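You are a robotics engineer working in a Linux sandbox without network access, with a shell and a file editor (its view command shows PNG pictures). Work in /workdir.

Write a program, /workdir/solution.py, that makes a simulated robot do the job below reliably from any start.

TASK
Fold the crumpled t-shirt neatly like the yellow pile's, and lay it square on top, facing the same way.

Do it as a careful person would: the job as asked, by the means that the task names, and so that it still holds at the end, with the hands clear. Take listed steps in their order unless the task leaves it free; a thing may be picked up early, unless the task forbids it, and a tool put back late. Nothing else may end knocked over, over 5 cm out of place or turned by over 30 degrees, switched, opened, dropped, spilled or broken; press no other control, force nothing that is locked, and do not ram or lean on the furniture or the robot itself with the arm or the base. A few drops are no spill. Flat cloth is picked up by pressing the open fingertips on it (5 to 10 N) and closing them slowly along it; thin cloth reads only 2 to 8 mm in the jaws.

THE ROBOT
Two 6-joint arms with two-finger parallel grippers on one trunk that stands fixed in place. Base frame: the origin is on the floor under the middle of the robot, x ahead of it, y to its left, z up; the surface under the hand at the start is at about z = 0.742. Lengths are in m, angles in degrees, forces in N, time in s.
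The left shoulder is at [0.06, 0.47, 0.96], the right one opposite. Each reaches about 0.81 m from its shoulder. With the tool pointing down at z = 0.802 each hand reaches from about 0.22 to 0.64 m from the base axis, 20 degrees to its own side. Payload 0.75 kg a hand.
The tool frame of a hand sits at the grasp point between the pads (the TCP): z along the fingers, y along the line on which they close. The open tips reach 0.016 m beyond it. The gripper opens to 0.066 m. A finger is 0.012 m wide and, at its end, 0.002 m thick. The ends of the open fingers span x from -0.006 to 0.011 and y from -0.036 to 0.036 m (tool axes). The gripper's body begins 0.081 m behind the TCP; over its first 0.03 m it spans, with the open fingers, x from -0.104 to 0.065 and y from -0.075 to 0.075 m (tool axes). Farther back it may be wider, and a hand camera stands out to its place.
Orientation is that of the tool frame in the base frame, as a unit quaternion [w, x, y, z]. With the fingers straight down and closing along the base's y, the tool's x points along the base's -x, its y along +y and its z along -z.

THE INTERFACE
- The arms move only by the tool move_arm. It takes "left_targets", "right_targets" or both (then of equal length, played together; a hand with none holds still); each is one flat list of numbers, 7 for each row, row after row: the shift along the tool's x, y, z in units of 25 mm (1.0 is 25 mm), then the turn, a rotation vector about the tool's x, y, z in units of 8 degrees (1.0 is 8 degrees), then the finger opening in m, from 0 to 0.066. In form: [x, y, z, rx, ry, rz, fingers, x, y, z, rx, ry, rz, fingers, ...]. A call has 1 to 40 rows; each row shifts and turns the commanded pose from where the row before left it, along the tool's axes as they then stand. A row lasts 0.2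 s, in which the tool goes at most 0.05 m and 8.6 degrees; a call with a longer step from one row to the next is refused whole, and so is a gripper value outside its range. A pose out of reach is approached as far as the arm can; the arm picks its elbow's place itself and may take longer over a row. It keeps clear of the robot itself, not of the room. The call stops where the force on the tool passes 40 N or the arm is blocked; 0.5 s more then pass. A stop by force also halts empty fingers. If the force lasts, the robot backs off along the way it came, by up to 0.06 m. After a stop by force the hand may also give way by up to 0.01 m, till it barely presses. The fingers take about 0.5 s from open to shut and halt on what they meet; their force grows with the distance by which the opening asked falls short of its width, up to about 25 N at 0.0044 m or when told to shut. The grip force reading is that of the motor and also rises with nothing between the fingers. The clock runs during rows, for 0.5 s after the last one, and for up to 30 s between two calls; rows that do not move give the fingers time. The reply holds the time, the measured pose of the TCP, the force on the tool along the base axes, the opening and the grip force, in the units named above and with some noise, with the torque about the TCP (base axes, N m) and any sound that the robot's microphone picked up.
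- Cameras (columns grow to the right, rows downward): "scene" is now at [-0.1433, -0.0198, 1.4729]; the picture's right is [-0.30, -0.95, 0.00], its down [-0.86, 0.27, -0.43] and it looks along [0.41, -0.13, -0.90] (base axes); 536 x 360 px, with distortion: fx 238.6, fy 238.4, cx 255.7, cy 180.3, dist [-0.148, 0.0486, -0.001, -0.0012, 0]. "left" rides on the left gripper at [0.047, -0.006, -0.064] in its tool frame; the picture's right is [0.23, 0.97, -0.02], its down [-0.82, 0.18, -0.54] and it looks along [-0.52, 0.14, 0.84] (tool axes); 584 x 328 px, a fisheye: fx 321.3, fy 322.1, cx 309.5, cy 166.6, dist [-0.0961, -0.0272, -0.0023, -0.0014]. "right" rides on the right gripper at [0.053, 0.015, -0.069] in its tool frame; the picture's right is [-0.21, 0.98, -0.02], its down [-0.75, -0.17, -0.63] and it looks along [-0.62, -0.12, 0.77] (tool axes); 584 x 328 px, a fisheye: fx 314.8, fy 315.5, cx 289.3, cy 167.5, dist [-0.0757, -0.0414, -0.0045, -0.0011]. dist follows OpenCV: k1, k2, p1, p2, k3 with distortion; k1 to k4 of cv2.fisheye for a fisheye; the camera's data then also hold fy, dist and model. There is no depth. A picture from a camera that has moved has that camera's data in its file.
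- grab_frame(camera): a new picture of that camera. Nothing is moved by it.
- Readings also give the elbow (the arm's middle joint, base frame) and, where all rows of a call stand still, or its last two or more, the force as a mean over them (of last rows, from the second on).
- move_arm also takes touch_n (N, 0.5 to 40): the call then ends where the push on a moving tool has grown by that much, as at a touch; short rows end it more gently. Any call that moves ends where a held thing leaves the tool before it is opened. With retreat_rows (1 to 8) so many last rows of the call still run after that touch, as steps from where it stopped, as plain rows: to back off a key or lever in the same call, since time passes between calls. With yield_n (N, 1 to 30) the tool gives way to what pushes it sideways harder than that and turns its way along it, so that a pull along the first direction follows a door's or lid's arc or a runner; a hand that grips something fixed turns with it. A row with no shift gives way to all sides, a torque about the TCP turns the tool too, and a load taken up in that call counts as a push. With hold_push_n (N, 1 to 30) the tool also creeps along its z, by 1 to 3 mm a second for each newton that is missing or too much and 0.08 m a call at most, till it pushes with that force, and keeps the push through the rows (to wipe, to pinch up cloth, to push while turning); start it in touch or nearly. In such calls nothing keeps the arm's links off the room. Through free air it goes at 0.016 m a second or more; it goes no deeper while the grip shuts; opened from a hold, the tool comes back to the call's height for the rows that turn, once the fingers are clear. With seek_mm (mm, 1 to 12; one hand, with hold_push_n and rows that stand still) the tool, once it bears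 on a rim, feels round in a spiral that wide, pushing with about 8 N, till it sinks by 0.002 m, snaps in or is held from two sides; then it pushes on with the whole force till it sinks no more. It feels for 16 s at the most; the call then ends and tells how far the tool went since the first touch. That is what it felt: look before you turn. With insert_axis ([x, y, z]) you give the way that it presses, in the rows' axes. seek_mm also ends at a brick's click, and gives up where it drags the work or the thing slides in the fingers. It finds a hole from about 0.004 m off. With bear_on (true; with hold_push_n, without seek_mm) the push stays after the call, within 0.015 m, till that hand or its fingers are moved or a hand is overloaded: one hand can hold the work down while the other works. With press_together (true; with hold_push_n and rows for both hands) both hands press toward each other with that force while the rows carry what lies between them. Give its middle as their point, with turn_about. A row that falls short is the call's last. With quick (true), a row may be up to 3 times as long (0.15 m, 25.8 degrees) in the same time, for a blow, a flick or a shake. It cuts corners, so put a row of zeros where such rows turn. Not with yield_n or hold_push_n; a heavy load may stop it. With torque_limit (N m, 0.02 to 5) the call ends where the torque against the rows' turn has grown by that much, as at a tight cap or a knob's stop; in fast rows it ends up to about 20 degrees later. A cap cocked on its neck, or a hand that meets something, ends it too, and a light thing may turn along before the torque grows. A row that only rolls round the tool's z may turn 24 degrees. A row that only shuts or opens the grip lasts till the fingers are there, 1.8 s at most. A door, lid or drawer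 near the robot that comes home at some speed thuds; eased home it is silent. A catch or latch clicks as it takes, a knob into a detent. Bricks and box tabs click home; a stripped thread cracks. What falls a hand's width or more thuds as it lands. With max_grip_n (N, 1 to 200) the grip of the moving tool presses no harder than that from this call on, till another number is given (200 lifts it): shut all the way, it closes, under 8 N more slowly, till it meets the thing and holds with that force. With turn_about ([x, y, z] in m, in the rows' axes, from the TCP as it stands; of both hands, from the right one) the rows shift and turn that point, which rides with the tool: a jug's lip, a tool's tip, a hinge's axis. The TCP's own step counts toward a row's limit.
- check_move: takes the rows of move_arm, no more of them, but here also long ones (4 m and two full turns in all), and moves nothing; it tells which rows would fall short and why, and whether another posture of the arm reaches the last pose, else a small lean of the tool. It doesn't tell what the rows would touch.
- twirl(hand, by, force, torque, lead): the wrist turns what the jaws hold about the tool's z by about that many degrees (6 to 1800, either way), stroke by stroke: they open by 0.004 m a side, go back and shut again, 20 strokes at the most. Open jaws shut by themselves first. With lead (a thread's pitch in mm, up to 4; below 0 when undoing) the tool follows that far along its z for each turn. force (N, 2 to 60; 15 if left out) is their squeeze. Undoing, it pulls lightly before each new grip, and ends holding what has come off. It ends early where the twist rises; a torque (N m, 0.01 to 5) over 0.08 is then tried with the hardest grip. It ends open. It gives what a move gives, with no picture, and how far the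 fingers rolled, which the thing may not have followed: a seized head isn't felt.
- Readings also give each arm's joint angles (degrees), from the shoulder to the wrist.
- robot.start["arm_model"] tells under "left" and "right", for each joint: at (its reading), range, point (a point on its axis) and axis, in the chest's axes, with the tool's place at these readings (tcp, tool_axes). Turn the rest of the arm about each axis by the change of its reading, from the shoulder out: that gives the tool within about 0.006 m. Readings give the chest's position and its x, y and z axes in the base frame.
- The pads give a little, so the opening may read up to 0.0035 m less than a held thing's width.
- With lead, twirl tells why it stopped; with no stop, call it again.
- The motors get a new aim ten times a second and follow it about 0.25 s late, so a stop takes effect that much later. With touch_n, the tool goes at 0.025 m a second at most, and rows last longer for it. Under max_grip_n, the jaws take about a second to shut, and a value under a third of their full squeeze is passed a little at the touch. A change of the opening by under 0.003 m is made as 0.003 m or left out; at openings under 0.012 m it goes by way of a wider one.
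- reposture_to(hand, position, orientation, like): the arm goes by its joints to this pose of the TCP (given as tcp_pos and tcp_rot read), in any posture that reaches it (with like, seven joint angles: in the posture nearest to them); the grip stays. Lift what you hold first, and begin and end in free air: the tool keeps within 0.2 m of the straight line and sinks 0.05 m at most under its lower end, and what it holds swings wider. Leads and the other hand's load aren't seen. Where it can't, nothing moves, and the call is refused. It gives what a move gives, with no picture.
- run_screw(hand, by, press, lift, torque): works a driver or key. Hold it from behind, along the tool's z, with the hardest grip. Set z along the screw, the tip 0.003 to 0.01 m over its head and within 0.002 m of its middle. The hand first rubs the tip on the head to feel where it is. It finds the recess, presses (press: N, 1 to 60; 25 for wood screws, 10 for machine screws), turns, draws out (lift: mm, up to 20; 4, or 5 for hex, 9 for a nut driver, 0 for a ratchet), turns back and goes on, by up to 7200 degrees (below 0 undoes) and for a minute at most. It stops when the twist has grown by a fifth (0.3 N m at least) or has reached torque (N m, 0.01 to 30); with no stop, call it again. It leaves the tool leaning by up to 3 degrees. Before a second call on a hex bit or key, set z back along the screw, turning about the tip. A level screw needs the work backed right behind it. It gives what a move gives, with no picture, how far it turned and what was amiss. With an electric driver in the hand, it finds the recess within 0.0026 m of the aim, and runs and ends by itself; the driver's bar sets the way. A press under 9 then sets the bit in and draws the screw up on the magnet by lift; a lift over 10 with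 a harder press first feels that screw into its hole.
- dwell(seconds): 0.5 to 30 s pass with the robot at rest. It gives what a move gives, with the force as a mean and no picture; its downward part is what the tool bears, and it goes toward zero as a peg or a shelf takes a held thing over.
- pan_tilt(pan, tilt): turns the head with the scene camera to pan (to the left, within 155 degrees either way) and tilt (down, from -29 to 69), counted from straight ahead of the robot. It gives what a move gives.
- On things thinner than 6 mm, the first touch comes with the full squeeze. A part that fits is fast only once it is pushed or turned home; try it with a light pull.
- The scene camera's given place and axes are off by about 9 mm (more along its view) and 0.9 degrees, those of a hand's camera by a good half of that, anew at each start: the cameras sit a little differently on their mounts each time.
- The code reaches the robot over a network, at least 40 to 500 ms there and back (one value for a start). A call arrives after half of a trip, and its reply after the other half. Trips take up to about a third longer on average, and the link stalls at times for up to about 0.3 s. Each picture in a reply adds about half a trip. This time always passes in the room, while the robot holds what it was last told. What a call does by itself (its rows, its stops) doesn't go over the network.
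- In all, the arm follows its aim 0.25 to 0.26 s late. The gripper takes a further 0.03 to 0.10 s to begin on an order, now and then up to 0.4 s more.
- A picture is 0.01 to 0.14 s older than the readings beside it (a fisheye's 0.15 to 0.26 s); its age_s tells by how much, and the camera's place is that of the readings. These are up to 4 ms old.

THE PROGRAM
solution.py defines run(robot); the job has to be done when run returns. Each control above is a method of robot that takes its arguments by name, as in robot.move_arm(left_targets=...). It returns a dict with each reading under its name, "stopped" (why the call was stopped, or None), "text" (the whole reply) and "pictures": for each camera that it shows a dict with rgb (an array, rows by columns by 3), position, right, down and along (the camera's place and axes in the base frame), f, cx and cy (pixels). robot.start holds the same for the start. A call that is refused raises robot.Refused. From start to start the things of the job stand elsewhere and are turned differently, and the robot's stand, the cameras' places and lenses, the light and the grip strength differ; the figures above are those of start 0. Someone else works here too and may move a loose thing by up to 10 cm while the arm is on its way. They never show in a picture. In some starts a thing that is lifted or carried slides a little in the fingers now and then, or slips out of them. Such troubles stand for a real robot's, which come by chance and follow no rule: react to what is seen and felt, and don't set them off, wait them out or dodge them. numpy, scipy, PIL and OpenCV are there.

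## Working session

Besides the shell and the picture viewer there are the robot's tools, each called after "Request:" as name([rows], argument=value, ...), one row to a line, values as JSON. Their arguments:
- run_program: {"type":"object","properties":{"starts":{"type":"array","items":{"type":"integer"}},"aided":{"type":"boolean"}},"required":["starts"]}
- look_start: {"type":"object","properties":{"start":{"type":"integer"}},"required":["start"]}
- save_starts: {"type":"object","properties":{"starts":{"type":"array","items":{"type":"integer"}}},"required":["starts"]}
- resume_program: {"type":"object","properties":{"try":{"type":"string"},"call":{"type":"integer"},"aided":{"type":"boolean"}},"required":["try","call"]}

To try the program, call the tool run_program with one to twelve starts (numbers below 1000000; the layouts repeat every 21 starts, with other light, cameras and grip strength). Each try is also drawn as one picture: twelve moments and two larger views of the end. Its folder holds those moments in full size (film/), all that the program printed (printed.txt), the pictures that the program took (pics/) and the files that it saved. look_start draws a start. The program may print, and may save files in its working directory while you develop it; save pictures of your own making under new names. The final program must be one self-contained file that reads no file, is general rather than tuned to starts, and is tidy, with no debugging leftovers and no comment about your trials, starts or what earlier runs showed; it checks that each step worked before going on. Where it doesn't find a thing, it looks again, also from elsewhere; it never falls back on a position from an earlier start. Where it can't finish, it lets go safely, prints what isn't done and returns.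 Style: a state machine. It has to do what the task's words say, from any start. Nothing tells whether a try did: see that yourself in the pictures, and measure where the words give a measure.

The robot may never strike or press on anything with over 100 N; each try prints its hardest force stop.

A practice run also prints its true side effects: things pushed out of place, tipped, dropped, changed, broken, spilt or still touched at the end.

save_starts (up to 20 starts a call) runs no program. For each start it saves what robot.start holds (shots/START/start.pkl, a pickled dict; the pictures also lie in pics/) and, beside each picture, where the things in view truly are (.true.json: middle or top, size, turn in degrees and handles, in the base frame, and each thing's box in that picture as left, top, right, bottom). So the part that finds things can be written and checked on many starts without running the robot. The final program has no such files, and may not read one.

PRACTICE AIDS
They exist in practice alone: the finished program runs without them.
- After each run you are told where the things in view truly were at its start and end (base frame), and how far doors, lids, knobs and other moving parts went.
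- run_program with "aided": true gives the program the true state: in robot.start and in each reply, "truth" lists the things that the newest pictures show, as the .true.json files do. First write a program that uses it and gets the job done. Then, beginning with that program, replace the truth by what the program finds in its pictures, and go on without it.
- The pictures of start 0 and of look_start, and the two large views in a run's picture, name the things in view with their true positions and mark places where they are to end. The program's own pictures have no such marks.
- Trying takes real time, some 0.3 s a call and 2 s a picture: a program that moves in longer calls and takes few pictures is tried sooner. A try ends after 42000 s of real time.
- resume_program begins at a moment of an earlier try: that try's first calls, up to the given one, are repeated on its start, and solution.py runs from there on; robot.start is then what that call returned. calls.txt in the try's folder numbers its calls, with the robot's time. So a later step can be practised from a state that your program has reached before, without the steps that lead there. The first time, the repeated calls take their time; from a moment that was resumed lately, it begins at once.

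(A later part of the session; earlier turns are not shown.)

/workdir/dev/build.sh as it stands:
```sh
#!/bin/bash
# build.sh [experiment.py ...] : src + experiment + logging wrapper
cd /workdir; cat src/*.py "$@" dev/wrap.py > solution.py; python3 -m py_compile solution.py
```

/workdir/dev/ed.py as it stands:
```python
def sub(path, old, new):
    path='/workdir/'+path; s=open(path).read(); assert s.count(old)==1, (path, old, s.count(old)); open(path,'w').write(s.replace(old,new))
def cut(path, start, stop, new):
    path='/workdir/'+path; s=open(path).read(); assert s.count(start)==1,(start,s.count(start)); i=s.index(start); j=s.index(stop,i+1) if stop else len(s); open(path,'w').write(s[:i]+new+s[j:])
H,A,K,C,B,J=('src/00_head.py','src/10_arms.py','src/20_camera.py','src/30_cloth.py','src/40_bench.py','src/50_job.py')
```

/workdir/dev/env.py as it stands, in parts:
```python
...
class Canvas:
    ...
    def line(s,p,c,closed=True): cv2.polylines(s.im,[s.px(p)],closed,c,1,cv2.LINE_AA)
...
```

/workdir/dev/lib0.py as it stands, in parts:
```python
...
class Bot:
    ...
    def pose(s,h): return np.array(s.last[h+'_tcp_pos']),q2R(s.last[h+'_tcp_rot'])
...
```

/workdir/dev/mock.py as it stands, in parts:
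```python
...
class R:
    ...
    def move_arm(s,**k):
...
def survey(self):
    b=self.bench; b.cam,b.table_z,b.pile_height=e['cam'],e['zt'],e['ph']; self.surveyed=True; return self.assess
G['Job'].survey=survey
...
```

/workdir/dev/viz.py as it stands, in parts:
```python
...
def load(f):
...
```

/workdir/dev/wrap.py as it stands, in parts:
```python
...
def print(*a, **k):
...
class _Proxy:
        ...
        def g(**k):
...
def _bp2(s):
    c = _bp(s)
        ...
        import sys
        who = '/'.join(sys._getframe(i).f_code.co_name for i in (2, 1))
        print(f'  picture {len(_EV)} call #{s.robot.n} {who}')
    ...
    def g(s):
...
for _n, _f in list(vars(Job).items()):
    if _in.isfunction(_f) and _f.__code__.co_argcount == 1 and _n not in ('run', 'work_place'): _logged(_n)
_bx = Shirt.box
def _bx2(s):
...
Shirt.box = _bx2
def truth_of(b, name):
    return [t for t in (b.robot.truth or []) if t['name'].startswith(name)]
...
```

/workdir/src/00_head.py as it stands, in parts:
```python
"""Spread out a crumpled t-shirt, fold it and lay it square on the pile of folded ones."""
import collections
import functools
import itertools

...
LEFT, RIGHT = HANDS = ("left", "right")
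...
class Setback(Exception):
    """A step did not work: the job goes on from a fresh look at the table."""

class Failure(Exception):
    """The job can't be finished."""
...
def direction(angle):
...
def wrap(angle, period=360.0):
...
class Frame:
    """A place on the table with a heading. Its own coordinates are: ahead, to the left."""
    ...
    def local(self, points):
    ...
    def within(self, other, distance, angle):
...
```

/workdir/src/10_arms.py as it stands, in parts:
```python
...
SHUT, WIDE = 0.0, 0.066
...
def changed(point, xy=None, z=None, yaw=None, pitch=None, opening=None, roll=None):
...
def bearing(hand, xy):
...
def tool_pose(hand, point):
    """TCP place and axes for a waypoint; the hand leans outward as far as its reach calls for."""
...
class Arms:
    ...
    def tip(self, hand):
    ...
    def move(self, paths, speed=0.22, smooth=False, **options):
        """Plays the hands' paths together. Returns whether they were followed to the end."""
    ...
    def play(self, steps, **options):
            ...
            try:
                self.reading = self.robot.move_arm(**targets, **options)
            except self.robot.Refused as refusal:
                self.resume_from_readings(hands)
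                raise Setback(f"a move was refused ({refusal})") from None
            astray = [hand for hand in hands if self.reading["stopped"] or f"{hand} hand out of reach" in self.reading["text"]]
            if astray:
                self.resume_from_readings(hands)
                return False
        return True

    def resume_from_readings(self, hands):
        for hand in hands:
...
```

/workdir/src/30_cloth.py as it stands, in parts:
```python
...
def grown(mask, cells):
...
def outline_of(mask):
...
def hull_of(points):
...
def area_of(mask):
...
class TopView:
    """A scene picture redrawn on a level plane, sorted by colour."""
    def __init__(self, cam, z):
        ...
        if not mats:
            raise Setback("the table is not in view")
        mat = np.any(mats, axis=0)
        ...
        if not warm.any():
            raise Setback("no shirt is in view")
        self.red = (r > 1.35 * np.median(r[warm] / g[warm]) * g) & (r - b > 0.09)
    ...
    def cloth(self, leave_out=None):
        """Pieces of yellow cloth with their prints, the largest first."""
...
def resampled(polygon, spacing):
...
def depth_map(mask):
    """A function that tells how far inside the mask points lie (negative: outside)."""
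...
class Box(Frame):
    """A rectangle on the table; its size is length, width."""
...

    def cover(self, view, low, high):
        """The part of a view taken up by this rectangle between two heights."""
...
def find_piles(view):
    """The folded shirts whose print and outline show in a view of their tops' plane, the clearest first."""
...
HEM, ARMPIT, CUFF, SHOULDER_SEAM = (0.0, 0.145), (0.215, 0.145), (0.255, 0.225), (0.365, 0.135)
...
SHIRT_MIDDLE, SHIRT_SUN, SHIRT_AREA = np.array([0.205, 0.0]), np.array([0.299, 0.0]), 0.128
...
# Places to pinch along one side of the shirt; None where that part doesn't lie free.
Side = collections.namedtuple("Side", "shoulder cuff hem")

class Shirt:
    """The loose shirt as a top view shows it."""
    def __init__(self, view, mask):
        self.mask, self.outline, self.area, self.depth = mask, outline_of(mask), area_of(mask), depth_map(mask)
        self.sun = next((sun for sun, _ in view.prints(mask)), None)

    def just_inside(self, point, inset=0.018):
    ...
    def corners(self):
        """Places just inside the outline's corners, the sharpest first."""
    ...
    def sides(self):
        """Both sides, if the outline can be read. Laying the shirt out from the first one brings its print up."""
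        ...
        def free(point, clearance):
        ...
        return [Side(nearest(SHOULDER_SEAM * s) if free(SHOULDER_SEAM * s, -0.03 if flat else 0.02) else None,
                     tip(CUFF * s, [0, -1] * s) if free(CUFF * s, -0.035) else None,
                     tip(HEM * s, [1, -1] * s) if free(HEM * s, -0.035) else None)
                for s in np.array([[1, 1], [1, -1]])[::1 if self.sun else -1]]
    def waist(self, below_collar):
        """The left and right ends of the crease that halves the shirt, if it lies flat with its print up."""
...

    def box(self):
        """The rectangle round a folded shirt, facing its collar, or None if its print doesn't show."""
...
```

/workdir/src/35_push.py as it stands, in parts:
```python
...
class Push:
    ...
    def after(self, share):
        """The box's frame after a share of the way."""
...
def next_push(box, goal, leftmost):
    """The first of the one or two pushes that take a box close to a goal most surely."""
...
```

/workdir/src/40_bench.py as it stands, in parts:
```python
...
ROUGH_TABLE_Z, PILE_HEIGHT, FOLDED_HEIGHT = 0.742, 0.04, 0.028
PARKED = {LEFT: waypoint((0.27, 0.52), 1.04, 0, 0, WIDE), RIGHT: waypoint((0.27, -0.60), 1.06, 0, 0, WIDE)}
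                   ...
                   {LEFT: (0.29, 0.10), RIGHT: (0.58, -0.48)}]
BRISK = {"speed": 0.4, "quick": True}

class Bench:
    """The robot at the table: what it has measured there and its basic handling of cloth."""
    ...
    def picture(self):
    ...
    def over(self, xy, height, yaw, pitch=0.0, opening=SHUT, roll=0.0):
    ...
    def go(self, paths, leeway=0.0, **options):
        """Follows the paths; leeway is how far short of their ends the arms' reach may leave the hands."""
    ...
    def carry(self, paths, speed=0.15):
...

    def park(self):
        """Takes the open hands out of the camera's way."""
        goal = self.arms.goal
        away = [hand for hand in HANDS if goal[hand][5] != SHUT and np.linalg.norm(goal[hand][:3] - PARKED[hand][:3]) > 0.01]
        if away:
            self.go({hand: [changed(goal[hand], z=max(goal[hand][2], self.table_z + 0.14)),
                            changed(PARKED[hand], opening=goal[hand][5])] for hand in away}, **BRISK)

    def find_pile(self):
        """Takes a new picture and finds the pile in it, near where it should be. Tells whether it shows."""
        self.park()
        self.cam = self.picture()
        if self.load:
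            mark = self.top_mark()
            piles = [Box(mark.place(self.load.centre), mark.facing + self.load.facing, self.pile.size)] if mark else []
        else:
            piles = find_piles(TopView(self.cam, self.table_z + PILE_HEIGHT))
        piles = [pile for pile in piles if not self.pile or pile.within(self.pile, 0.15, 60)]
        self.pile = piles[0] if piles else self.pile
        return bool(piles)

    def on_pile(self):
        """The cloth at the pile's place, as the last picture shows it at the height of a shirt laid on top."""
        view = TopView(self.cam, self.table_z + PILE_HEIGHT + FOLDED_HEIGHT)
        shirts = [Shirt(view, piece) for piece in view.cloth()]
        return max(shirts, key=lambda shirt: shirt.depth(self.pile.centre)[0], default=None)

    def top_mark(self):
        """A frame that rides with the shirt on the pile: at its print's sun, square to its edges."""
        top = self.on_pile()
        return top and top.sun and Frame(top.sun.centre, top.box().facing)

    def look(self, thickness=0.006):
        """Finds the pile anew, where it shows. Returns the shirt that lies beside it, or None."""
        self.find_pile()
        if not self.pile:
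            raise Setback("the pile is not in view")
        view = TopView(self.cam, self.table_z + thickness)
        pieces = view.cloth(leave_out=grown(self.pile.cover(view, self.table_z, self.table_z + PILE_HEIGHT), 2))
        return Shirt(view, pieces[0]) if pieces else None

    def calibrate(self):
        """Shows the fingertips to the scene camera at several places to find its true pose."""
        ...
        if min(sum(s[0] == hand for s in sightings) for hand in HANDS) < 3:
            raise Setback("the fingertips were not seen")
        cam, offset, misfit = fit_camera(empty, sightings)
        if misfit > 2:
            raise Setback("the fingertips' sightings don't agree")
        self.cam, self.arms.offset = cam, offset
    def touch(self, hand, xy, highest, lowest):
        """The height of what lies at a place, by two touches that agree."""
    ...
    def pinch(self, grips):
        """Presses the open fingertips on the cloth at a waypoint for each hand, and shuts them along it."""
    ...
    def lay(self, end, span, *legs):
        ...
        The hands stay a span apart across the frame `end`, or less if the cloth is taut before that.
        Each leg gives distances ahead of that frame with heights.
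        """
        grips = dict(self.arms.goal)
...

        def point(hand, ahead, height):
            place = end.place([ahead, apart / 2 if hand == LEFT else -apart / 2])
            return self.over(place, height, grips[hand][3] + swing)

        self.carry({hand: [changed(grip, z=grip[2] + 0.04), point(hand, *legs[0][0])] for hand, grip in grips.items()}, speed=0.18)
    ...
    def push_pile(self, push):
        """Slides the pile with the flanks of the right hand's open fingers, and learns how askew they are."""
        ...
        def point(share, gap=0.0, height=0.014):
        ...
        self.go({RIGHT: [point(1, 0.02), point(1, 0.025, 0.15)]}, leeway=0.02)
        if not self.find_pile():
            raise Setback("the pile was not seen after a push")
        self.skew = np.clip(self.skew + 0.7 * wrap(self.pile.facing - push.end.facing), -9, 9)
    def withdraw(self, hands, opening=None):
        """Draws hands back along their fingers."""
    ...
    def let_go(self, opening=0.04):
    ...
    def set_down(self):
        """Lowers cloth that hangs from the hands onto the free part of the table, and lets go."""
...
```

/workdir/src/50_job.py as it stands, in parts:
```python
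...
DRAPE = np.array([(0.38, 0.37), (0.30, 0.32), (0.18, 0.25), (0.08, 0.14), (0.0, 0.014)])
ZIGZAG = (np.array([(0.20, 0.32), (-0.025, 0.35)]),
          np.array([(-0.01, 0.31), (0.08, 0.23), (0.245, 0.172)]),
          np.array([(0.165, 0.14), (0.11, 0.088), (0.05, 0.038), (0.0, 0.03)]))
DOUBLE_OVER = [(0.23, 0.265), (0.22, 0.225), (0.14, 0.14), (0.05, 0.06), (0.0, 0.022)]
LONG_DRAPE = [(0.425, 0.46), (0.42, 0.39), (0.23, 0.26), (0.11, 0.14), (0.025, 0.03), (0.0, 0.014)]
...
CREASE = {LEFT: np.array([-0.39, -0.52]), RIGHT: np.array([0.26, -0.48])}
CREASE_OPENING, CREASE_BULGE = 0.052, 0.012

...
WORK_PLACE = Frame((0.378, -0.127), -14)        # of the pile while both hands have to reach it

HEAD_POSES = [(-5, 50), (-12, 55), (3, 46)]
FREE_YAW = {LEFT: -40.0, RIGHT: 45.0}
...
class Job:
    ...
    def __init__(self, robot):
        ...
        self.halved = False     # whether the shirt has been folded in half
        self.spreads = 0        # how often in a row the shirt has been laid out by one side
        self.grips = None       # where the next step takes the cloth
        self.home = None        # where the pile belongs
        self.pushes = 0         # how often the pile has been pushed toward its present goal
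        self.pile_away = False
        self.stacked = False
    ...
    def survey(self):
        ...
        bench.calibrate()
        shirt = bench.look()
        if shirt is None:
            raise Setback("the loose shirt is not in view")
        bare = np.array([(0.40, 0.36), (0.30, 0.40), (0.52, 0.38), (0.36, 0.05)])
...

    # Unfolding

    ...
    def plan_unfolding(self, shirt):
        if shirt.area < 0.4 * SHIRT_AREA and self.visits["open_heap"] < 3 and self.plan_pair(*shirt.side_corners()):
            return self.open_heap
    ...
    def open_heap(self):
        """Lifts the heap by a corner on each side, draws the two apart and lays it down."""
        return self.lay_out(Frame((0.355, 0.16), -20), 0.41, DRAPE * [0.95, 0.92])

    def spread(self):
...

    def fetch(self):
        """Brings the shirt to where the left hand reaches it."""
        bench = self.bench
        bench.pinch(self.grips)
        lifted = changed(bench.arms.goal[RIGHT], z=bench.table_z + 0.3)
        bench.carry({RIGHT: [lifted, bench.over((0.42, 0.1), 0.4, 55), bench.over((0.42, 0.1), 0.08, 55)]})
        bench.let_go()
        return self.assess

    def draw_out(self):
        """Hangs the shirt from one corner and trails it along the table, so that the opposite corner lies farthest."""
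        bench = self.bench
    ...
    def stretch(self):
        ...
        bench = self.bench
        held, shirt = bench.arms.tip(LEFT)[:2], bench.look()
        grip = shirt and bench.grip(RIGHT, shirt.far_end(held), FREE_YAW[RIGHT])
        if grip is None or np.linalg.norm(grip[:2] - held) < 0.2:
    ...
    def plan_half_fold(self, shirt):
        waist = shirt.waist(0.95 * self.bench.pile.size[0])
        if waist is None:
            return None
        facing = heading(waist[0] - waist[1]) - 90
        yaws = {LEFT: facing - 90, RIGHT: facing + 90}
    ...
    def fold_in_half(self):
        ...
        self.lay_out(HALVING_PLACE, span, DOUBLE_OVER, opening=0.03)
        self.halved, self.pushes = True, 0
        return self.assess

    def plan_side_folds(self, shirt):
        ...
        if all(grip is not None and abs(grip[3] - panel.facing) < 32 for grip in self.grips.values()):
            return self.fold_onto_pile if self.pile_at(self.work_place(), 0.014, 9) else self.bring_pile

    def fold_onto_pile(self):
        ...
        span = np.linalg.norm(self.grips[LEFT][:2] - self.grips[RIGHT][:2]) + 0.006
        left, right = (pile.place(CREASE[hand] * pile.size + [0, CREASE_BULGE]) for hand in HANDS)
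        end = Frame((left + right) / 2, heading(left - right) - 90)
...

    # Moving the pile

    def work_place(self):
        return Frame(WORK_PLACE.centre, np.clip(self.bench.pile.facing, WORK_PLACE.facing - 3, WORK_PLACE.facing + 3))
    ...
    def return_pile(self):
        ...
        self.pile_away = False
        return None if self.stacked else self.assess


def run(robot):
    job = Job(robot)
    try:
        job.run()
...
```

```bash
cd /workdir && python3 - <<'E'
import sys; sys.path.insert(0,'dev')
from ed import *
sub(H,'import collections\n','import collections\nimport contextlib\n')
sub(H,'''class Failure(Exception):''','''class Lost(Setback):
    """Something is not seen: the job goes on with a look from elsewhere."""


class Failure(Exception):''')
sub(A,'''            try:
                self.reading = self.robot.move_arm(**targets, **options)
            except self.robot.Refused as refusal:
                self.resume_from_readings(hands)
                raise Setback(f"a move was refused ({refusal})") from None
            astray = [hand for hand in hands if self.reading["stopped"] or f"{hand} hand out of reach" in self.reading["text"]]
            if astray:
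                self.resume_from_readings(hands)
                return False
        return True
''','''            self.send(hands, self.robot.move_arm, **targets, **options)
            if self.reading["stopped"] or any(f"{hand} hand out of reach" in self.reading["text"] for hand in hands):
                self.resume_from_readings(hands)
                return False
        return True

    def reposture(self, hand, point):
        """Takes a hand to a waypoint by its joints, into a posture like the one it started in."""
        pos, rot = tool_pose(hand, point)
        self.send([hand], self.robot.reposture_to, hand=hand, position=pos.tolist(),
                  orientation=np.roll(Rotation.from_matrix(rot).as_quat(), 1).tolist(),
                  like=[float(angle) for angle in self.robot.start[hand + "_joint angles"]])
        self.goal[hand], self.sent[hand] = point, (pos, rot)

    def send(self, hands, control, **arguments):
        try:
            self.reading = control(**arguments)
        except self.robot.Refused as refusal:
            self.resume_from_readings(hands)
            raise Setback(f"a move was refused ({refusal})") from None
''')
sub(C,'raise Setback("the table is not in view")','raise Lost("the table is not in view")')
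sub(C,'raise Setback("no shirt is in view")','raise Lost("no shirt is in view")')
sub(C,'''    def cover(self, view, low, high):''','''    def gap(self, points):
        """How far points lie outside this rectangle."""
        return (np.abs(self.local(points)) - self.size / 2).max(-1)

    def cover(self, view, low, high):''')
sub(C,'"shoulder cuff hem"','"shoulder hem"')
sub(C,'''                     tip(CUFF * s, [0, -1] * s) if free(CUFF * s, -0.035) else None,
''','')
cut(B,'    def park(self):','    def calibrate(self):','''    def park(self):
        """Takes the open hands out of the camera's way."""
        arms, goal = self.arms, self.arms.goal
        paths = {hand: [changed(goal[hand], z=max(goal[hand][2], self.table_z + 0.14)), changed(PARKED[hand], opening=goal[hand][5])]
                 for hand in HANDS if goal[hand][5] != SHUT and np.linalg.norm(goal[hand][:3] - PARKED[hand][:3]) > 0.01}
        if paths and not arms.move(paths, **BRISK):
            for hand, path in paths.items():
                if arms.tip(hand)[2] < self.table_z + 0.1:
                    raise Setback("a hand did not rise")
                arms.reposture(hand, path[-1])

    def look(self):
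        self.park()
        self.cam = self.picture()

    def find_pile(self):
        """Finds the pile in the last picture, near where it should be. Tells whether it shows."""
        if self.load:
            top = self.on_pile()
            mark = top and top.mark()
            piles = [Box(mark.place(self.load.centre), mark.facing + self.load.facing, self.pile.size)] if mark else []
        else:
            piles = find_piles(TopView(self.cam, self.table_z + PILE_HEIGHT))
        piles = [pile for pile in piles if not self.pile or pile.within(self.pile, 0.25, 60)]
        self.pile = piles[0] if piles else self.pile
        return bool(piles)

    def beside_pile(self, thickness=0.006):
        """The shirt that the last picture shows beside the pile, or None."""
        view = TopView(self.cam, self.table_z + thickness)
        pieces = view.cloth(leave_out=grown(self.pile.cover(view, self.table_z, self.table_z + PILE_HEIGHT), 2))
        return Shirt(view, pieces[0]) if pieces and area_of(pieces[0]) > 0.1 * SHIRT_AREA else None

    def on_pile(self):
        """The cloth at the pile's place, as the last picture shows it at the height of a shirt laid on top."""
        view = TopView(self.cam, self.table_z + PILE_HEIGHT + FOLDED_HEIGHT)
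        shirts = [Shirt(view, piece) for piece in view.cloth()]
        return max(shirts, key=lambda shirt: shirt.depth(self.pile.centre)[0], default=None)

    def disorder(self, top):
        """How far the shirt on the pile overhangs, lies off its middle or is turned, as a share of what is allowed."""
        if top is None or top.sun is None or self.beside_pile():
            return np.inf
        pile, mark = self.pile, top.mark()
        overhang = -depth_map(pile.cover(top.view, self.table_z, self.table_z + 1.5 * PILE_HEIGHT))(top.outline).min()
        return max(overhang / LEEWAY, np.abs(pile.local(mark.centre)).max() / LEEWAY, abs(wrap(mark.facing - pile.facing)) / 8)

''')
sub(B,'BRISK = {','LEEWAY = 0.025          # between the edges of the folded shirt and those of the pile\nBRISK = {')
sub(B,'raise Setback("the fingertips were not seen")','raise Lost("the fingertips were not seen")')
sub(B,'''raise Setback("the fingertips' sightings don't agree")''','''raise Lost("the fingertips' sightings don't agree")''')
sub(B,'''        Each leg gives distances ahead of that frame with heights.
''','''        Each leg gives distances ahead of that frame with heights, and may give the left hand a lead and a pitch.
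''')
sub(B,'''        def point(hand, ahead, height):
            place = end.place([ahead, apart / 2 if hand == LEFT else -apart / 2])
            return self.over(place, height, grips[hand][3] + swing)
''','''        def point(hand, ahead, height, lead=0.0, pitch=0.0):
            place, pitch = ([ahead + lead, apart / 2], pitch) if hand == LEFT else ([ahead, -apart / 2], 0.0)
            return self.over(end.place(place), height, grips[hand][3] + swing, pitch)
''')
sub(B,'''        if not self.find_pile():
            raise Setback("the pile was not seen after a push")''','''        self.look()
        if not self.find_pile():
            raise Setback("the pile was not seen after a push")''')
sub(C,'''        self.mask, self.outline, self.area, self.depth = mask, outline_of(mask), area_of(mask), depth_map(mask)
''','''        self.view, self.mask = view, mask
        self.outline, self.area, self.depth = outline_of(mask), area_of(mask), depth_map(mask)
''')
cut(C,'    def box(self):',None,'''    def mark(self):
        """A frame that rides with a folded shirt, at its print's sun and square to its edges; None if that doesn't show."""
        if self.sun is None:
            return None
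        rim = resampled(hull_of(self.outline), 0.004)
        chords = (np.roll(rim, -8, 0) - rim) @ [1, 1j]
        square = np.degrees(np.angle((chords ** 4 / np.abs(chords) ** 2).sum())) / 4
        return Frame(self.sun.centre, self.sun.facing + wrap(square - self.sun.facing, 90))


''')
E
cat > dev/t17.py <<'E'
import sys; sys.path.insert(0,'/workdir/dev')
from env import *
for run in sys.argv[1:]:
  for d in sorted(glob.glob(f'runs/{run}_start*'),key=lambda d:int(d.split('start')[1])):
    ev=pickle.load(open(d+'/ev.pkl','rb')); s=d.split('start')[1]; pics=[e for e in ev if e['kind']=='pic']
    b=Bench.__new__(Bench); b.load=None
    for e in pics:
        if 'inspect' in e['who'] and not b.load or (b.load and e is pics[-1]):
            b.cam,b.table_z,b.pile=e['cam'],e['zt'],Box(*e['pile'])
            if b.load: b.find_pile()
            top=b.on_pile(); v=TopView(b.cam,b.table_z+0.006); m=top.mark()
            print(s,'home' if b.load else 'work',round(b.disorder(top),2),'pieces',[round(area_of(p)/SHIRT_AREA,2) for p in v.cloth(leave_out=grown(b.pile.cover(v,b.table_z,b.table_z+0.04),2))],'as pile',[b.pile.local(p.centre) for p in find_piles(TopView(b.cam,b.table_z+0.04))])
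            b.load=Frame(m.local(b.pile.centre),b.pile.facing-m.facing)
E
python3 dev/t17.py 036 037
```

```text
0 work 0.57 pieces [] as pile [array([0.03 , 0.009])]
0 home 0.57 pieces [] as pile []
1 work 0.42 pieces [] as pile [array([0.019, 0.003])]
1 home 0.42 pieces [] as pile [array([ 0.02 , -0.009])]
3 work 0.51 pieces [] as pile [array([0.019, 0.003])]
3 home 0.51 pieces [] as pile [array([ 0.023, -0.023])]
4 work 0.71 pieces [] as pile []
4 home 0.63 pieces [] as pile [array([ 0.014, -0.001])]
5 work 0.62 pieces [] as pile [array([0.014, 0.   ])]
5 home 0.62 pieces [] as pile [array([ 0.012, -0.016])]
7 work 0.45 pieces [] as pile [array([0.022, 0.018])]
7 home 0.11 pieces [] as pile [array([ 0.026, -0.015])]
8 work 0.45 pieces [] as pile [array([ 0.016, -0.006])]
8 home 0.97 pieces [np.float64(0.06)] as pile []
11 work 0.76 pieces [] as pile [array([0.016, 0.002])]
11 home 0.76 pieces [] as pile []
13 work 0.63 pieces [] as pile [array([0.013, 0.001])]
13 home 0.63 pieces [] as pile []
15 work 0.6 pieces [] as pile [array([0.031, 0.015])]
15 home 0.6 pieces [] as pile []
19 work 0.57 pieces [] as pile [array([ 0.019, -0.004])]
19 home 0.85 pieces [] as pile [array([ 0.02 , -0.024])]
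0 work 0.57 pieces [] as pile [array([ 0.03 , -0.008])]
1 work 1.72 pieces [] as pile [array([ 0.025, -0.038])]
2 work 1.43 pieces [] as pile []
3 work 2.97 pieces [] as pile []
4 work 0.83 pieces [] as pile [array([ 0.018, -0.02 ])]
5 work 0.75 pieces [] as pile [array([ 0.017, -0.004])]
7 work 0.75 pieces [] as pile [array([ 0.031, -0.015])]
8 work 1.28 pieces [] as pile []
11 work 1.36 pieces [] as pile [array([ 0.023, -0.028])]
12 work 2.09 pieces [] as pile [array([ 0.024, -0.04 ])]
13 work 3.26 pieces [np.float64(0.07)] as pile []
15 work 0.31 pieces [] as pile [array([0.029, 0.005])]
```

```bash
cd /workdir && python3 - <<'E'
import sys; sys.path.insert(0,'dev')
from ed import *
cut(J,'ZIGZAG = (','DOUBLE_OVER =','''ZIGZAG = ([(0.20, 0.36, 0.0, 8), (-0.025, 0.39)],
          [(-0.01, 0.35), (0.08, 0.27, 0.0, 4), (0.238, 0.212, 0.015, 10)],
          [(0.165, 0.18, 0.005, 6), (0.11, 0.128), (0.05, 0.078), (0.0, 0.07)])
''')
sub(J,'CREASE_OPENING, CREASE_BULGE = 0.052, 0.012','CREASE_OPENING = 0.052\nCREASE_ALLOWANCE = np.array([0.004, 0.016])     # for the cloth that spreads beyond the pinches when they open')
cut(J,'HEAD_POSES =','    # Unfolding','''DROP_PLACE = (0.40, 0.17)

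HEAD_POSES = [(-5, 50), (-12, 55), (3, 46)]
FREE_YAW = {LEFT: -40.0, RIGHT: 45.0}
MOST_STEPS, MOST_SURVEYS, MOST_PUSHES, MOST_FOLDS = 130, 7, 12, 3


class Job:
    """The state machine: each state is a method that does one step and returns the next state."""

    def __init__(self, robot):
        self.bench = Bench(robot)
        self.visits = collections.Counter()
        self.openings = 0       # how often in a row the heap has been drawn open
        self.spreads = 0        # how often in a row the shirt has been laid out flat
        self.halved = False     # whether it has been folded in half
        self.ridged = False     # whether it lies on the pile as the fingers left it
        self.grips = None       # where the next step takes the cloth
        self.home = None        # where the pile belongs
        self.pile_away = False
        self.pushes = 0         # how often the pile has been pushed toward its present goal

    def run(self):
        state = self.survey
        while state:
            self.visits[state.__name__] += 1
            try:
                if self.visits.total() > MOST_STEPS:
                    raise Failure("it took too many steps")
                state = state()
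            except Setback as setback:
                print(f"{state.__name__}: {setback}")
                state = self.survey if isinstance(setback, Lost) else self.recover
            except Failure as failure:
                state = self.give_up(failure)

    @property
    def free_y(self):
        """The table is free to the left of this line."""
        return float(np.clip(self.home.corners[:, 1].max(), -0.17, -0.10))

    def recover(self):
        self.bench.set_down()
        return self.assess if self.bench.cam and self.home else self.survey

    def give_up(self, reason):
        """Lets go, puts the pile back if it can, and tells what isn't done."""
        bench, self.pushes = self.bench, 0
        with contextlib.suppress(Setback, Failure):
            bench.set_down()
            bench.look()
            while self.pile_away and bench.find_pile():
                self.return_pile()
        with contextlib.suppress(Setback):
            bench.let_go()
            bench.park()
        if not bench.load:
            print(f"Not done: the shirt does not lie folded on the pile ({reason}).")
        if self.pile_away:
            print(f"Not done: the pile is not back in its place ({reason}).")

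    # Looking

    def survey(self):
        """Turns the head to a new place, calibrates its camera and finds the pile."""
        bench = self.bench
        if self.visits["survey"] > MOST_SURVEYS:
            raise Failure("the shirt and the pile were not found")
        bench.set_down()
        pan, tilt = HEAD_POSES[(self.visits["survey"] - 1) % len(HEAD_POSES)]
        bench.calibrate(pan, tilt)
        if self.home:
            return self.assess
        bench.look()
        if not bench.find_pile():
            raise Lost("the pile is not in view")
        return self.feel_table

    def feel_table(self):
        """Feels how high the table is, at a bare place."""
        bench = self.bench
        shirt = bench.beside_pile()
        if shirt is None:
            raise Lost("the loose shirt is not in view")
        bare = np.array([(0.40, 0.36), (0.30, 0.40), (0.52, 0.38), (0.36, 0.05)])
        bench.table_z = bench.touch(LEFT, bare[np.maximum(shirt.depth(bare), -0.08).argmin()], 0.025, -0.025)
        bench.find_pile()
        self.home = bench.pile
        return self.assess

    def assess(self):
        """Looks at what the last step has left and chooses the next one."""
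        bench, last_pile = self.bench, self.bench.pile
        bench.look()
        pile_shows = bench.find_pile()
        shirt = bench.beside_pile(0.013 if self.halved else 0.006)
        if bench.load and pile_shows:
            return self.return_pile
        if shirt is None and self.visits["fold_onto_pile"]:
            bench.pile = last_pile
            return self.inspect
        if shirt is None:
            raise Lost("the loose shirt is not in view")
        state = pile_shows and self.halved and self.plan_side_folds(shirt)
        if not state and (self.pile_away or not pile_shows) and bench.pile.gap(shirt.outline).min() < 0.04:
            return self.clear_pile
        if not pile_shows:
            raise Lost("the pile is not in view")
        if not self.pile_away and not bench.pile.within(self.home, 0.025, 12):
            self.home = bench.pile
        if state:
            return state
        self.halved, self.pushes = False, 0 if self.halved else self.pushes
        return self.return_pile if self.pile_away else self.plan_half_fold(shirt) or self.plan_unfolding(shirt)

''')
sub(J,'self.visits["open_heap"] < 3','self.openings < 3')
sub(J,'''lays it down."""
        return self.lay_out(Frame((0.355''','''lays it down."""
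        self.openings += 1
        return self.lay_out(Frame((0.355''')
cut(J,'    def fetch(self):','    def draw_out','''    def fetch(self):
        """Lifts the shirt with one hand and sets it down on the free part of the table."""
        bench, (hand,) = self.bench, self.grips
        self.halved, self.openings, self.spreads = False, 0, 0
        bench.pinch(self.grips)
        lifted, yaw = changed(bench.arms.goal[hand], z=bench.table_z + 0.36), bearing(hand, DROP_PLACE)
        bench.carry({hand: [lifted, bench.over(DROP_PLACE, 0.42, yaw), bench.over(DROP_PLACE, 0.08, yaw)]})
        bench.let_go()
        return self.assess

''')
sub(J,'''        self.spreads = 0
        bench.pinch(self.grips)''','''        self.openings = self.spreads = 0
        bench.pinch(self.grips)''')
sub(J,'''        held, shirt = bench.arms.tip(LEFT)[:2], bench.look()
''','''        bench.look()
        held, shirt = bench.arms.tip(LEFT)[:2], bench.beside_pile()
''')
sub(J,'''        if waist is None:
            return None
        facing''','''        if waist is None or (self.spreads < 2 and shirt.area < 0.955 * SHIRT_AREA):
            return None
        facing''')
sub(J,'''        self.halved, self.pushes = True, 0
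''','''        self.halved = True
        self.openings = self.spreads = self.pushes = 0
''')
sub(J,'CREASE[hand] * pile.size + [0, CREASE_BULGE]','CREASE[hand] * pile.size + CREASE_ALLOWANCE')
cut(J,'''        self.pushes = 0
        self.lay_out(end, span''','    # Moving the pile','''        self.ridged, self.pushes = True, 0
        self.lay_out(end, span, *ZIGZAG, opening=0.03)
        self.folds += 1
        return self.inspect

    def smooth(self):
        """Flattens the ridge that the pinches have left, by opening the fingers on it at three places."""
        bench, pile, path = self.bench, self.bench.pile, []
        self.ridged = False
        for ahead in (0.27, -0.06, -0.38):
            low = bench.over(pile.place(pile.size * [ahead, -0.35]), PILE_HEIGHT + 0.016, pile.facing, 0, 0.013)
            high = changed(low, z=low[2] + 0.055)
            path += [high, low, low, low, changed(low, opening=0.055), changed(high, opening=0.055)]
        bench.go({RIGHT: [changed(path[0], z=bench.table_z + 0.15)]}, **BRISK)
        bench.go({RIGHT: path}, leeway=0.02)
        return self.inspect

    def inspect(self):
        """Checks that the shirt lies square on the pile, before the pile goes back and after."""
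        bench = self.bench
        bench.look()
        top, pile = bench.on_pile(), bench.pile
        disorder = bench.disorder(top)
        # Once the pile has gone back under the shirt, its place is known less well.
        neat = disorder < (1.6 if bench.load else 1.0)
        if not neat and (self.folds < MOST_FOLDS or disorder == np.inf):
            print("inspect: the shirt does not lie square on the pile")
            return self.clear_pile
        if self.ridged:
            return self.smooth
        if self.pile_away:
            mark = top.mark()
            bench.load = Frame(mark.local(pile.centre), pile.facing - mark.facing)
            return self.return_pile
        print("The shirt lies folded on the pile." if neat else "Not done: the shirt lies on the pile, but not square.")
        return None

    def clear_pile(self):
        """Chooses where to take the shirt off the pile, or away from it."""
        bench, pile = self.bench, self.bench.pile
        bench.load, self.pushes = None, 0
        shirt = bench.beside_pile()
        beside = [(xy, 0.0) for xy in sorted(shirt.corners() if shirt else [], key=pile.gap)[::-1] if pile.gap(xy) > 0.04]
        on_top = pile.place(0.05 * direction(120 * (self.visits["clear_pile"] - 1)))
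        for (xy, height), hand in itertools.product(beside + [(on_top, PILE_HEIGHT + 0.006)], (RIGHT, LEFT)):
            grip = bench.grip(hand, xy)
            if grip is not None:
                self.grips = {hand: changed(grip, z=grip[2] + height)}
                return self.fetch
        raise Failure("the shirt lies out of reach")

''')
sub(J,'''        self.grips = None       #''','''        self.folds = 0          # how often it has been laid on the pile
        self.grips = None       #''')
sub(J,'return None if self.stacked else self.assess','return self.inspect if self.bench.load else self.assess')
cut(J,'def run(robot):',None,'''def run(robot):
    Job(robot).run()
''')
sub(B,'''    def calibrate(self):
        """Shows the fingertips to the scene camera at several places to find its true pose."""
        self.cam = None
''','''    def calibrate(self, pan, tilt):
        """Turns the head and shows the fingertips to its camera at several places to find its true pose."""
        self.cam = None
        self.arms.send(HANDS, self.robot.pan_tilt, pan=pan, tilt=tilt)
''')
E
sed -n 1,175p src/50_job.py
```

```text
# ---------------------------------------------------------------- the job

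# Ways of laying down cloth that hangs from both hands: (distance ahead of where the hands end, height).
DRAPE = np.array([(0.38, 0.37), (0.30, 0.32), (0.18, 0.25), (0.08, 0.14), (0.0, 0.014)])
ZIGZAG = ([(0.20, 0.36, 0.0, 8), (-0.025, 0.39)],
          [(-0.01, 0.35), (0.08, 0.27, 0.0, 4), (0.238, 0.212, 0.015, 10)],
          [(0.165, 0.18, 0.005, 6), (0.11, 0.128), (0.05, 0.078), (0.0, 0.07)])
DOUBLE_OVER = [(0.23, 0.265), (0.22, 0.225), (0.14, 0.14), (0.05, 0.06), (0.0, 0.022)]
LONG_DRAPE = [(0.425, 0.46), (0.42, 0.39), (0.23, 0.26), (0.11, 0.14), (0.025, 0.03), (0.0, 0.014)]

# Where the halved shirt is pinched, from the middle of its panel, as shares of the pile's length and width.
CREASE = {LEFT: np.array([-0.39, -0.52]), RIGHT: np.array([0.26, -0.48])}
CREASE_OPENING = 0.052
CREASE_ALLOWANCE = np.array([0.004, 0.016])     # for the cloth that spreads beyond the pinches when they open

HALVING_PLACE = Frame((0.398, 0.230), -70)      # of the halved shirt's waist
WORK_PLACE = Frame((0.378, -0.127), -14)        # of the pile while both hands have to reach it

DROP_PLACE = (0.40, 0.17)

HEAD_POSES = [(-5, 50), (-12, 55), (3, 46)]
FREE_YAW = {LEFT: -40.0, RIGHT: 45.0}
MOST_STEPS, MOST_SURVEYS, MOST_PUSHES, MOST_FOLDS = 130, 7, 12, 3


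class Job:
    """The state machine: each state is a method that does one step and returns the next state."""

    def __init__(self, robot):
        self.bench = Bench(robot)
        self.visits = collections.Counter()
        self.openings = 0       # how often in a row the heap has been drawn open
        self.spreads = 0        # how often in a row the shirt has been laid out flat
        self.halved = False     # whether it has been folded in half
        self.ridged = False     # whether it lies on the pile as the fingers left it
        self.folds = 0          # how often it has been laid on the pile
        self.grips = None       # where the next step takes the cloth
        self.home = None        # where the pile belongs
        self.pile_away = False
        self.pushes = 0         # how often the pile has been pushed toward its present goal

    def run(self):
        state = self.survey
        while state:
            self.visits[state.__name__] += 1
            try:
                if self.visits.total() > MOST_STEPS:
                    raise Failure("it took too many steps")
                state = state()
            except Setback as setback:
                print(f"{state.__name__}: {setback}")
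                state = self.survey if isinstance(setback, Lost) else self.recover
            except Failure as failure:
                state = self.give_up(failure)

    @property
    def free_y(self):
        """The table is free to the left of this line."""
        return float(np.clip(self.home.corners[:, 1].max(), -0.17, -0.10))

    def recover(self):
        self.bench.set_down()
        return self.assess if self.bench.cam and self.home else self.survey

    def give_up(self, reason):
        """Lets go, puts the pile back if it can, and tells what isn't done."""
        bench, self.pushes = self.bench, 0
        with contextlib.suppress(Setback, Failure):
            bench.set_down()
            bench.look()
            while self.pile_away and bench.find_pile():
                self.return_pile()
        with contextlib.suppress(Setback):
            bench.let_go()
            bench.park()
        if not bench.load:
            print(f"Not done: the shirt does not lie folded on the pile ({reason}).")
        if self.pile_away:
            print(f"Not done: the pile is not back in its place ({reason}).")

    # Looking

    def survey(self):
        """Turns the head to a new place, calibrates its camera and finds the pile."""
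        bench = self.bench
        if self.visits["survey"] > MOST_SURVEYS:
            raise Failure("the shirt and the pile were not found")
        bench.set_down()
        pan, tilt = HEAD_POSES[(self.visits["survey"] - 1) % len(HEAD_POSES)]
        bench.calibrate(pan, tilt)
        if self.home:
            return self.assess
        bench.look()
        if not bench.find_pile():
            raise Lost("the pile is not in view")
        return self.feel_table

    def feel_table(self):
        """Feels how high the table is, at a bare place."""
        bench = self.bench
        shirt = bench.beside_pile()
        if shirt is None:
            raise Lost("the loose shirt is not in view")
        bare = np.array([(0.40, 0.36), (0.30, 0.40), (0.52, 0.38), (0.36, 0.05)])
        bench.table_z = bench.touch(LEFT, bare[np.maximum(shirt.depth(bare), -0.08).argmin()], 0.025, -0.025)
        bench.find_pile()
        self.home = bench.pile
        return self.assess

    def assess(self):
        """Looks at what the last step has left and chooses the next one."""
        bench, last_pile = self.bench, self.bench.pile
        bench.look()
        pile_shows = bench.find_pile()
        shirt = bench.beside_pile(0.013 if self.halved else 0.006)
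        if bench.load and pile_shows:
            return self.return_pile
        if shirt is None and self.visits["fold_onto_pile"]:
            bench.pile = last_pile
            return self.inspect
        if shirt is None:
            raise Lost("the loose shirt is not in view")
        state = pile_shows and self.halved and self.plan_side_folds(shirt)
        if not state and (self.pile_away or not pile_shows) and bench.pile.gap(shirt.outline).min() < 0.04:
            return self.clear_pile
        if not pile_shows:
            raise Lost("the pile is not in view")
        if not self.pile_away and not bench.pile.within(self.home, 0.025, 12):
            self.home = bench.pile
        if state:
            return state
        self.halved, self.pushes = False, 0 if self.halved else self.pushes
        return self.return_pile if self.pile_away else self.plan_half_fold(shirt) or self.plan_unfolding(shirt)

    # Unfolding

    def plan_pair(self, left, right):
        """Chooses a grip for each hand at these places. Tells whether both can be taken."""
        if left is None or right is None:
            return False
        swing = wrap(heading(left - right) - 90)
        self.grips = {hand: self.bench.grip(hand, xy, FREE_YAW[hand] + swing) for hand, xy in zip(HANDS, (left, right))}
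        return abs(swing) < 110 and np.linalg.norm(left - right) > 0.15 and all(g is not None for g in self.grips.values())

    def plan_unfolding(self, shirt):
        if shirt.area < 0.4 * SHIRT_AREA and self.openings < 3 and self.plan_pair(*shirt.side_corners()):
            return self.open_heap
        sides = shirt.sides()
        if self.spreads < 5:
            hems = sorted((side.hem for side in sides if side.hem is not None), key=lambda hem: -hem[1])
            if len(hems) == 2 and self.plan_pair(*hems):
                return self.spread_by_hem
            if any(self.plan_pair(side.shoulder, side.hem) for side in sides):
                return self.spread
        corners = shirt.corners()
        first = self.visits["draw_out"] % 3
        places = [side.shoulder for side in sides if side.shoulder is not None] + corners[first:] + corners[:first]
        for hand, state in ((LEFT, self.draw_out), (RIGHT, self.fetch)):
            for xy in places + [GRID[shirt.mask].mean(0)]:
                self.grips = {hand: self.bench.grip(hand, xy)}
                if self.grips[hand] is not None:
                    return state
        raise Failure("the shirt lies out of reach")

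    def lay_out(self, end, span, *legs, opening=0.04):
        self.bench.pinch(self.grips)
        self.halved = False
        self.bench.lay(end, span, *legs)
        self.bench.let_go(opening)
        return self.assess

    def open_heap(self):
        """Lifts the heap by a corner on each side, draws the two apart and lays it down."""
        self.openings += 1
        return self.lay_out(Frame((0.355, 0.16), -20), 0.41, DRAPE * [0.95, 0.92])
```

```bash
cd /workdir && python3 - <<'E'
import sys; sys.path.insert(0,'dev')
from ed import *
sub(J,'''to reach it

DROP_PLACE = (0.40, 0.17)
''','''to reach it
DROP_PLACE = (0.40, 0.17)                       # of a shirt that has to be begun afresh
OUT, BACK = "out", "back"                       # the ways of the pile, to its work place and home
''')
sub(J,'''        self.pushes = 0         # how often the pile has been pushed toward its present goal
''','''        self.pushes = collections.Counter()     # how often in a row it has been pushed the same way
''')
sub(J,'bench, self.pushes = self.bench, 0','bench = self.bench')
sub(J,'''            return self.return_pile
        if shirt is None and self.visits["fold_onto_pile"]:
''','''            return self.return_pile
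        if shirt is None and self.visits["fold_onto_pile"] and (not bench.load or self.visits["survey"] > 2):
''')
sub(J,'self.halved, self.pushes = False, 0 if self.halved else self.pushes','self.halved = False')
sub(J,'''    def plan_unfolding(self, shirt):''','''    def plan_hems(self, sides):
        hems = sorted((side.hem for side in sides if side.hem is not None), key=lambda hem: -hem[1])
        return len(hems) == 2 and self.plan_pair(*hems)

    def plan_unfolding(self, shirt):''')
sub(J,'''            hems = sorted((side.hem for side in sides if side.hem is not None), key=lambda hem: -hem[1])
            if len(hems) == 2 and self.plan_pair(*hems):
''','''            if self.plan_hems(sides):
''')
sub(J,'''        if waist is None or (self.spreads < 2 and shirt.area < 0.955 * SHIRT_AREA):
            return None
''','''        if waist is None:
            return None
        pleated = np.ptp(shirt.sun.local(shirt.outline)[:, 1]) < 1.9 * CUFF[1]
        if pleated and self.spreads < 2 and self.plan_hems(shirt.sides()):
            return self.spread_by_hem
''')
sub(J,'self.openings = self.spreads = self.pushes = 0','self.openings = self.spreads = 0')
sub(J,'self.fold_onto_pile if self.pile_at(self.work_place(), 0.014, 9) else','self.fold_onto_pile if self.pile_arrived(OUT) else')
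sub(J,'self.ridged, self.pushes = True, 0','self.ridged = True')
sub(J,'bench.load, self.pushes = None, 0','bench.load = None')
cut(J,'    def work_place(self):','def run(robot):','''    def pile_goal(self, way):
        facing = np.clip(self.bench.pile.facing, WORK_PLACE.facing - 3, WORK_PLACE.facing + 3)
        return self.home if way == BACK else Frame(WORK_PLACE.centre, facing)

    def pile_arrived(self, way):
        """Whether the pile is near enough to its goal; after many pushes, less near will do."""
        slack = np.clip((self.pushes[way] + 1) / 4, 1, 2)
        return self.bench.pile.within(self.pile_goal(way), slack * 0.015, slack * 8)

    def slide_pile(self, way):
        self.pile_away, self.pushes = True, collections.Counter({way: self.pushes[way] + 1})
        if self.pushes[way] > MOST_PUSHES:
            raise Failure("the pile doesn't go where it is pushed")
        self.bench.push_pile(next_push(self.bench.pile, self.pile_goal(way), WORK_PLACE.centre[1]))

    def bring_pile(self):
        """Slides the pile to where both hands reach it."""
        self.slide_pile(OUT)
        return self.assess if self.pile_arrived(OUT) else self.bring_pile

    def return_pile(self):
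        """Slides the pile back to its place."""
        if not self.pile_arrived(BACK):
            self.slide_pile(BACK)
            return self.return_pile
        self.pile_away = False
        return self.inspect if self.bench.load else self.assess


''')
sub('dev/wrap.py',"_n not in ('run', 'work_place')","_n != 'run'")
cut('dev/wrap.py','_bx = Shirt.box','def truth_of','''_ds = Bench.disorder
def _ds2(s, top):
    d = _ds(s, top); p = s.pile; m = top and top.mark(); t = truth_of(s, 'yellow souv')
    print('DISORDER', round(d, 2), m and (p.local(m.centre), round(m.facing - p.facing)),
          t and (round(t[0]['top_z'] - s.table_z - 0.042, 3), np.round(p.local(np.array(t[0]['corners'])[:, :2]) * 1000).astype(int).tolist()))
    return d
Bench.disorder = _ds2
''')
sub('dev/wrap.py',"for i in (2, 1))","for i in (3, 2))")
E
cat > dev/x1.py <<'E'
LIMITS = dict(draw_out=3, fold_onto_pile=3, recover=8)
def tug_sleeves(self):
    b, arms = self.bench, self.bench.arms
    starts, ends = self.tugs
    b.go({h: [changed(g, z=g[2] + 0.10)] for h, g in starts.items()}, **BRISK)
    b.go({h: [changed(g, z=g[2] + 0.03)] for h, g in starts.items()})
    lag = {h: starts[h][2] + 0.03 - arms.tip(h)[2] for h in HANDS}
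    b.go({h: [changed(g, z=g[2] + 0.004 + lag[h])] for h, g in starts.items()}, speed=0.08)
    arms.move({h: [arms.goal[h], arms.goal[h], changed(arms.goal[h], xy=ends[h])] for h in HANDS}, speed=0.08, hold_push_n=3)
    arms.resume_from_readings(HANDS)
    b.withdraw(HANDS)
    return self.assess
Job.tug_sleeves = tug_sleeves
_ph = Job.plan_half_fold
def _ph2(self, shirt):
    if shirt.waist(0.2) is not None and self.visits['tug_sleeves'] < 1:
        local = shirt.sun.local(shirt.outline)
        if np.ptp(local[:, 1]) < 1.9 * CUFF[1]:
            starts, ends = {}, {}
            for h, side in zip(HANDS, (1, -1)):
                i = (local[:, 1] * side).argmax(); xy = shirt.just_inside(shirt.outline[i], 0.028)
                ends[h] = xy + (0.255 - local[i, 1] * side) * direction(shirt.sun.facing + 90 * side)
                starts[h] = self.bench.grip(h, xy, opening=0.025)
            self.tugs = starts, ends; self.spreads = 2
            if all(g is not None for g in starts.values()): return self.tug_sleeves
    return _ph(self, shirt)
_r0 = run
def run(robot):
    key = int(robot.start['pictures']['scene']['f'] * 10 + 0.5)
    print('KEY', key)
    if key % 2: Job.plan_half_fold = _ph2
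    if key % 3 == 1:
        ds = Bench.disorder
        def once(s, top):
            d = ds(s, top); Bench.disorder = ds; print('FORCED REDO'); return 5.0
        Bench.disorder = once
    _r0(robot)
E
sed -i 's/self.surveyed=True; return self.assess/b.look(); b.find_pile(); self.home=b.pile; return self.assess/' dev/mock.py
dev/build.sh dev/x1.py && python3 - <<'E'
import pickle
for r in ('036_start1','037_start15'):
  print([(i,e['who']) for i,e in enumerate(pickle.load(open(f'runs/{r}/ev.pkl','rb'))) if e['kind']=='pic'])
E
```

```text
[(0, 'find_pile/_bp2'), (1, 'find_pile/_bp2'), (3, 'find_pile/_bp2'), (5, 'find_pile/_bp2'), (7, 'find_pile/_bp2'), (8, 'find_pile/_bp2'), (9, 'find_pile/_bp2'), (10, 'find_pile/_bp2'), (12, 'inspect/_bp2'), (13, 'find_pile/_bp2'), (14, 'find_pile/_bp2')]
[(0, 'find_pile/_bp2'), (1, 'find_pile/_bp2'), (3, 'find_pile/_bp2'), (5, 'find_pile/_bp2'), (7, 'find_pile/_bp2'), (8, 'find_pile/_bp2'), (9, 'find_pile/_bp2'), (10, 'find_pile/_bp2'), (11, 'find_pile/_bp2'), (15, 'inspect/_bp2')]
```

```bash
cd /workdir && r=036_1; python3 dev/mock.py $r:0 $r:1 $r:3 $r:5 $r:7 $r:8 $r:9 $r:10 $r:12 $r:12 $r:13 $r:14 $r:14 | grep -vE '^ +[lr] goal' | cut -c1-200 | tail -n 70
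```

```text
  #65 t=110.6 w=3 rows=3  ['']
STATE assess call 65 wall 3
  #66 t=113.4 w=3 rows=11 {'quick': True} ['']
  picture 14 call #67 assess/look
STATE inspect call 67 wall 3
  picture 15 call #68 inspect/look
DISORDER inf (array([ 0.064, -0.178]), 32) []
inspect: the shirt does not lie square on the pile
STATE clear_pile call 68 wall 3
STATE fetch call 68 wall 3
  pinch {'right': array([ 0.387, -0.435,  0.742,  6.074,  0.   ,  0.035,  0.   ])} () {}
  #69 t=114.8 w=3 rows=4 {'quick': True} ['']
  #70 t=115.8 w=3 rows=2  ['']
  #71 t=116.8 w=3 rows=2  ['']
  #72 t=118.6 w=3 rows=6 {'hold_push_n': 6} ['']
  #73 t=127.2 w=3 rows=40  ['']
  #74 t=128.6 w=3 rows=4  ['']
  #75 t=129.8 w=3 rows=3  ['']
STATE assess call 75 wall 3
  #76 t=132.6 w=3 rows=11 {'quick': True} ['']
  picture 17 call #77 assess/look
STATE inspect call 77 wall 3
  picture 18 call #78 inspect/look
DISORDER inf (array([ 0.154, -0.135]), 11) []
inspect: the shirt does not lie square on the pile
STATE clear_pile call 78 wall 4
STATE fetch call 78 wall 4
  pinch {'right': array([ 0.657, -0.406,  0.742,  6.112,  6.   ,  0.035,  0.   ])} () {}
  #79 t=134.6 w=4 rows=7 {'quick': True} ['']
  #80 t=135.6 w=4 rows=2  ['']
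  #81 t=136.6 w=4 rows=2  ['']
  #82 t=138.4 w=4 rows=6 {'hold_push_n': 6} ['']
  #83 t=147.0 w=4 rows=40  ['']
  #84 t=148.4 w=4 rows=4  ['']
  #85 t=149.6 w=4 rows=3  ['']
STATE assess call 85 wall 4
  #86 t=152.4 w=4 rows=11 {'quick': True} ['']
Traceback (most recent call last):
  File "/workdir/solution.py", line 1433, in run
    try: _run(_Proxy(robot))
         ~~~~^^^^^^^^^^^^^^^
  File "/workdir/solution.py", line 1349, in run
    _r0(robot)
    ~~~^^^^^^^
  File "/workdir/solution.py", line 1312, in run
    Job(robot).run()
    ~~~~~~~~~~~~~~^^
  File "/workdir/solution.py", line 1018, in run
    state = state()
  File "/workdir/solution.py", line 1406, in g
    return f(s)
  File "/workdir/solution.py", line 1082, in assess
    bench.look()
    ~~~~~~~~~~^^
  File "/workdir/solution.py", line 802, in look
    self.cam = self.picture()
               ~~~~~~~~~~~~^^
  File "/workdir/solution.py", line 1384, in _bp2
    c = _bp(s)
  File "/workdir/solution.py", line 763, in picture
    picture = self.robot.grab_frame(camera="scene")["pictures"]["scene"]
              ~~~~~~~~~~~~~~~~~~~~~^^^^^^^^^^^^^^^^
  File "/workdir/solution.py", line 1366, in g
    r = f(**k); s.n += 1; s.t = r.get('t', s.t)
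  File "/workdir/dev/mock.py", line 23, in grab_frame
    s.i+=1; return dict(s.r,pictures={'scene':pics[s.i-1]['cam']})
                                              ~~~~^^^^^^^
IndexError: list index out of range
```

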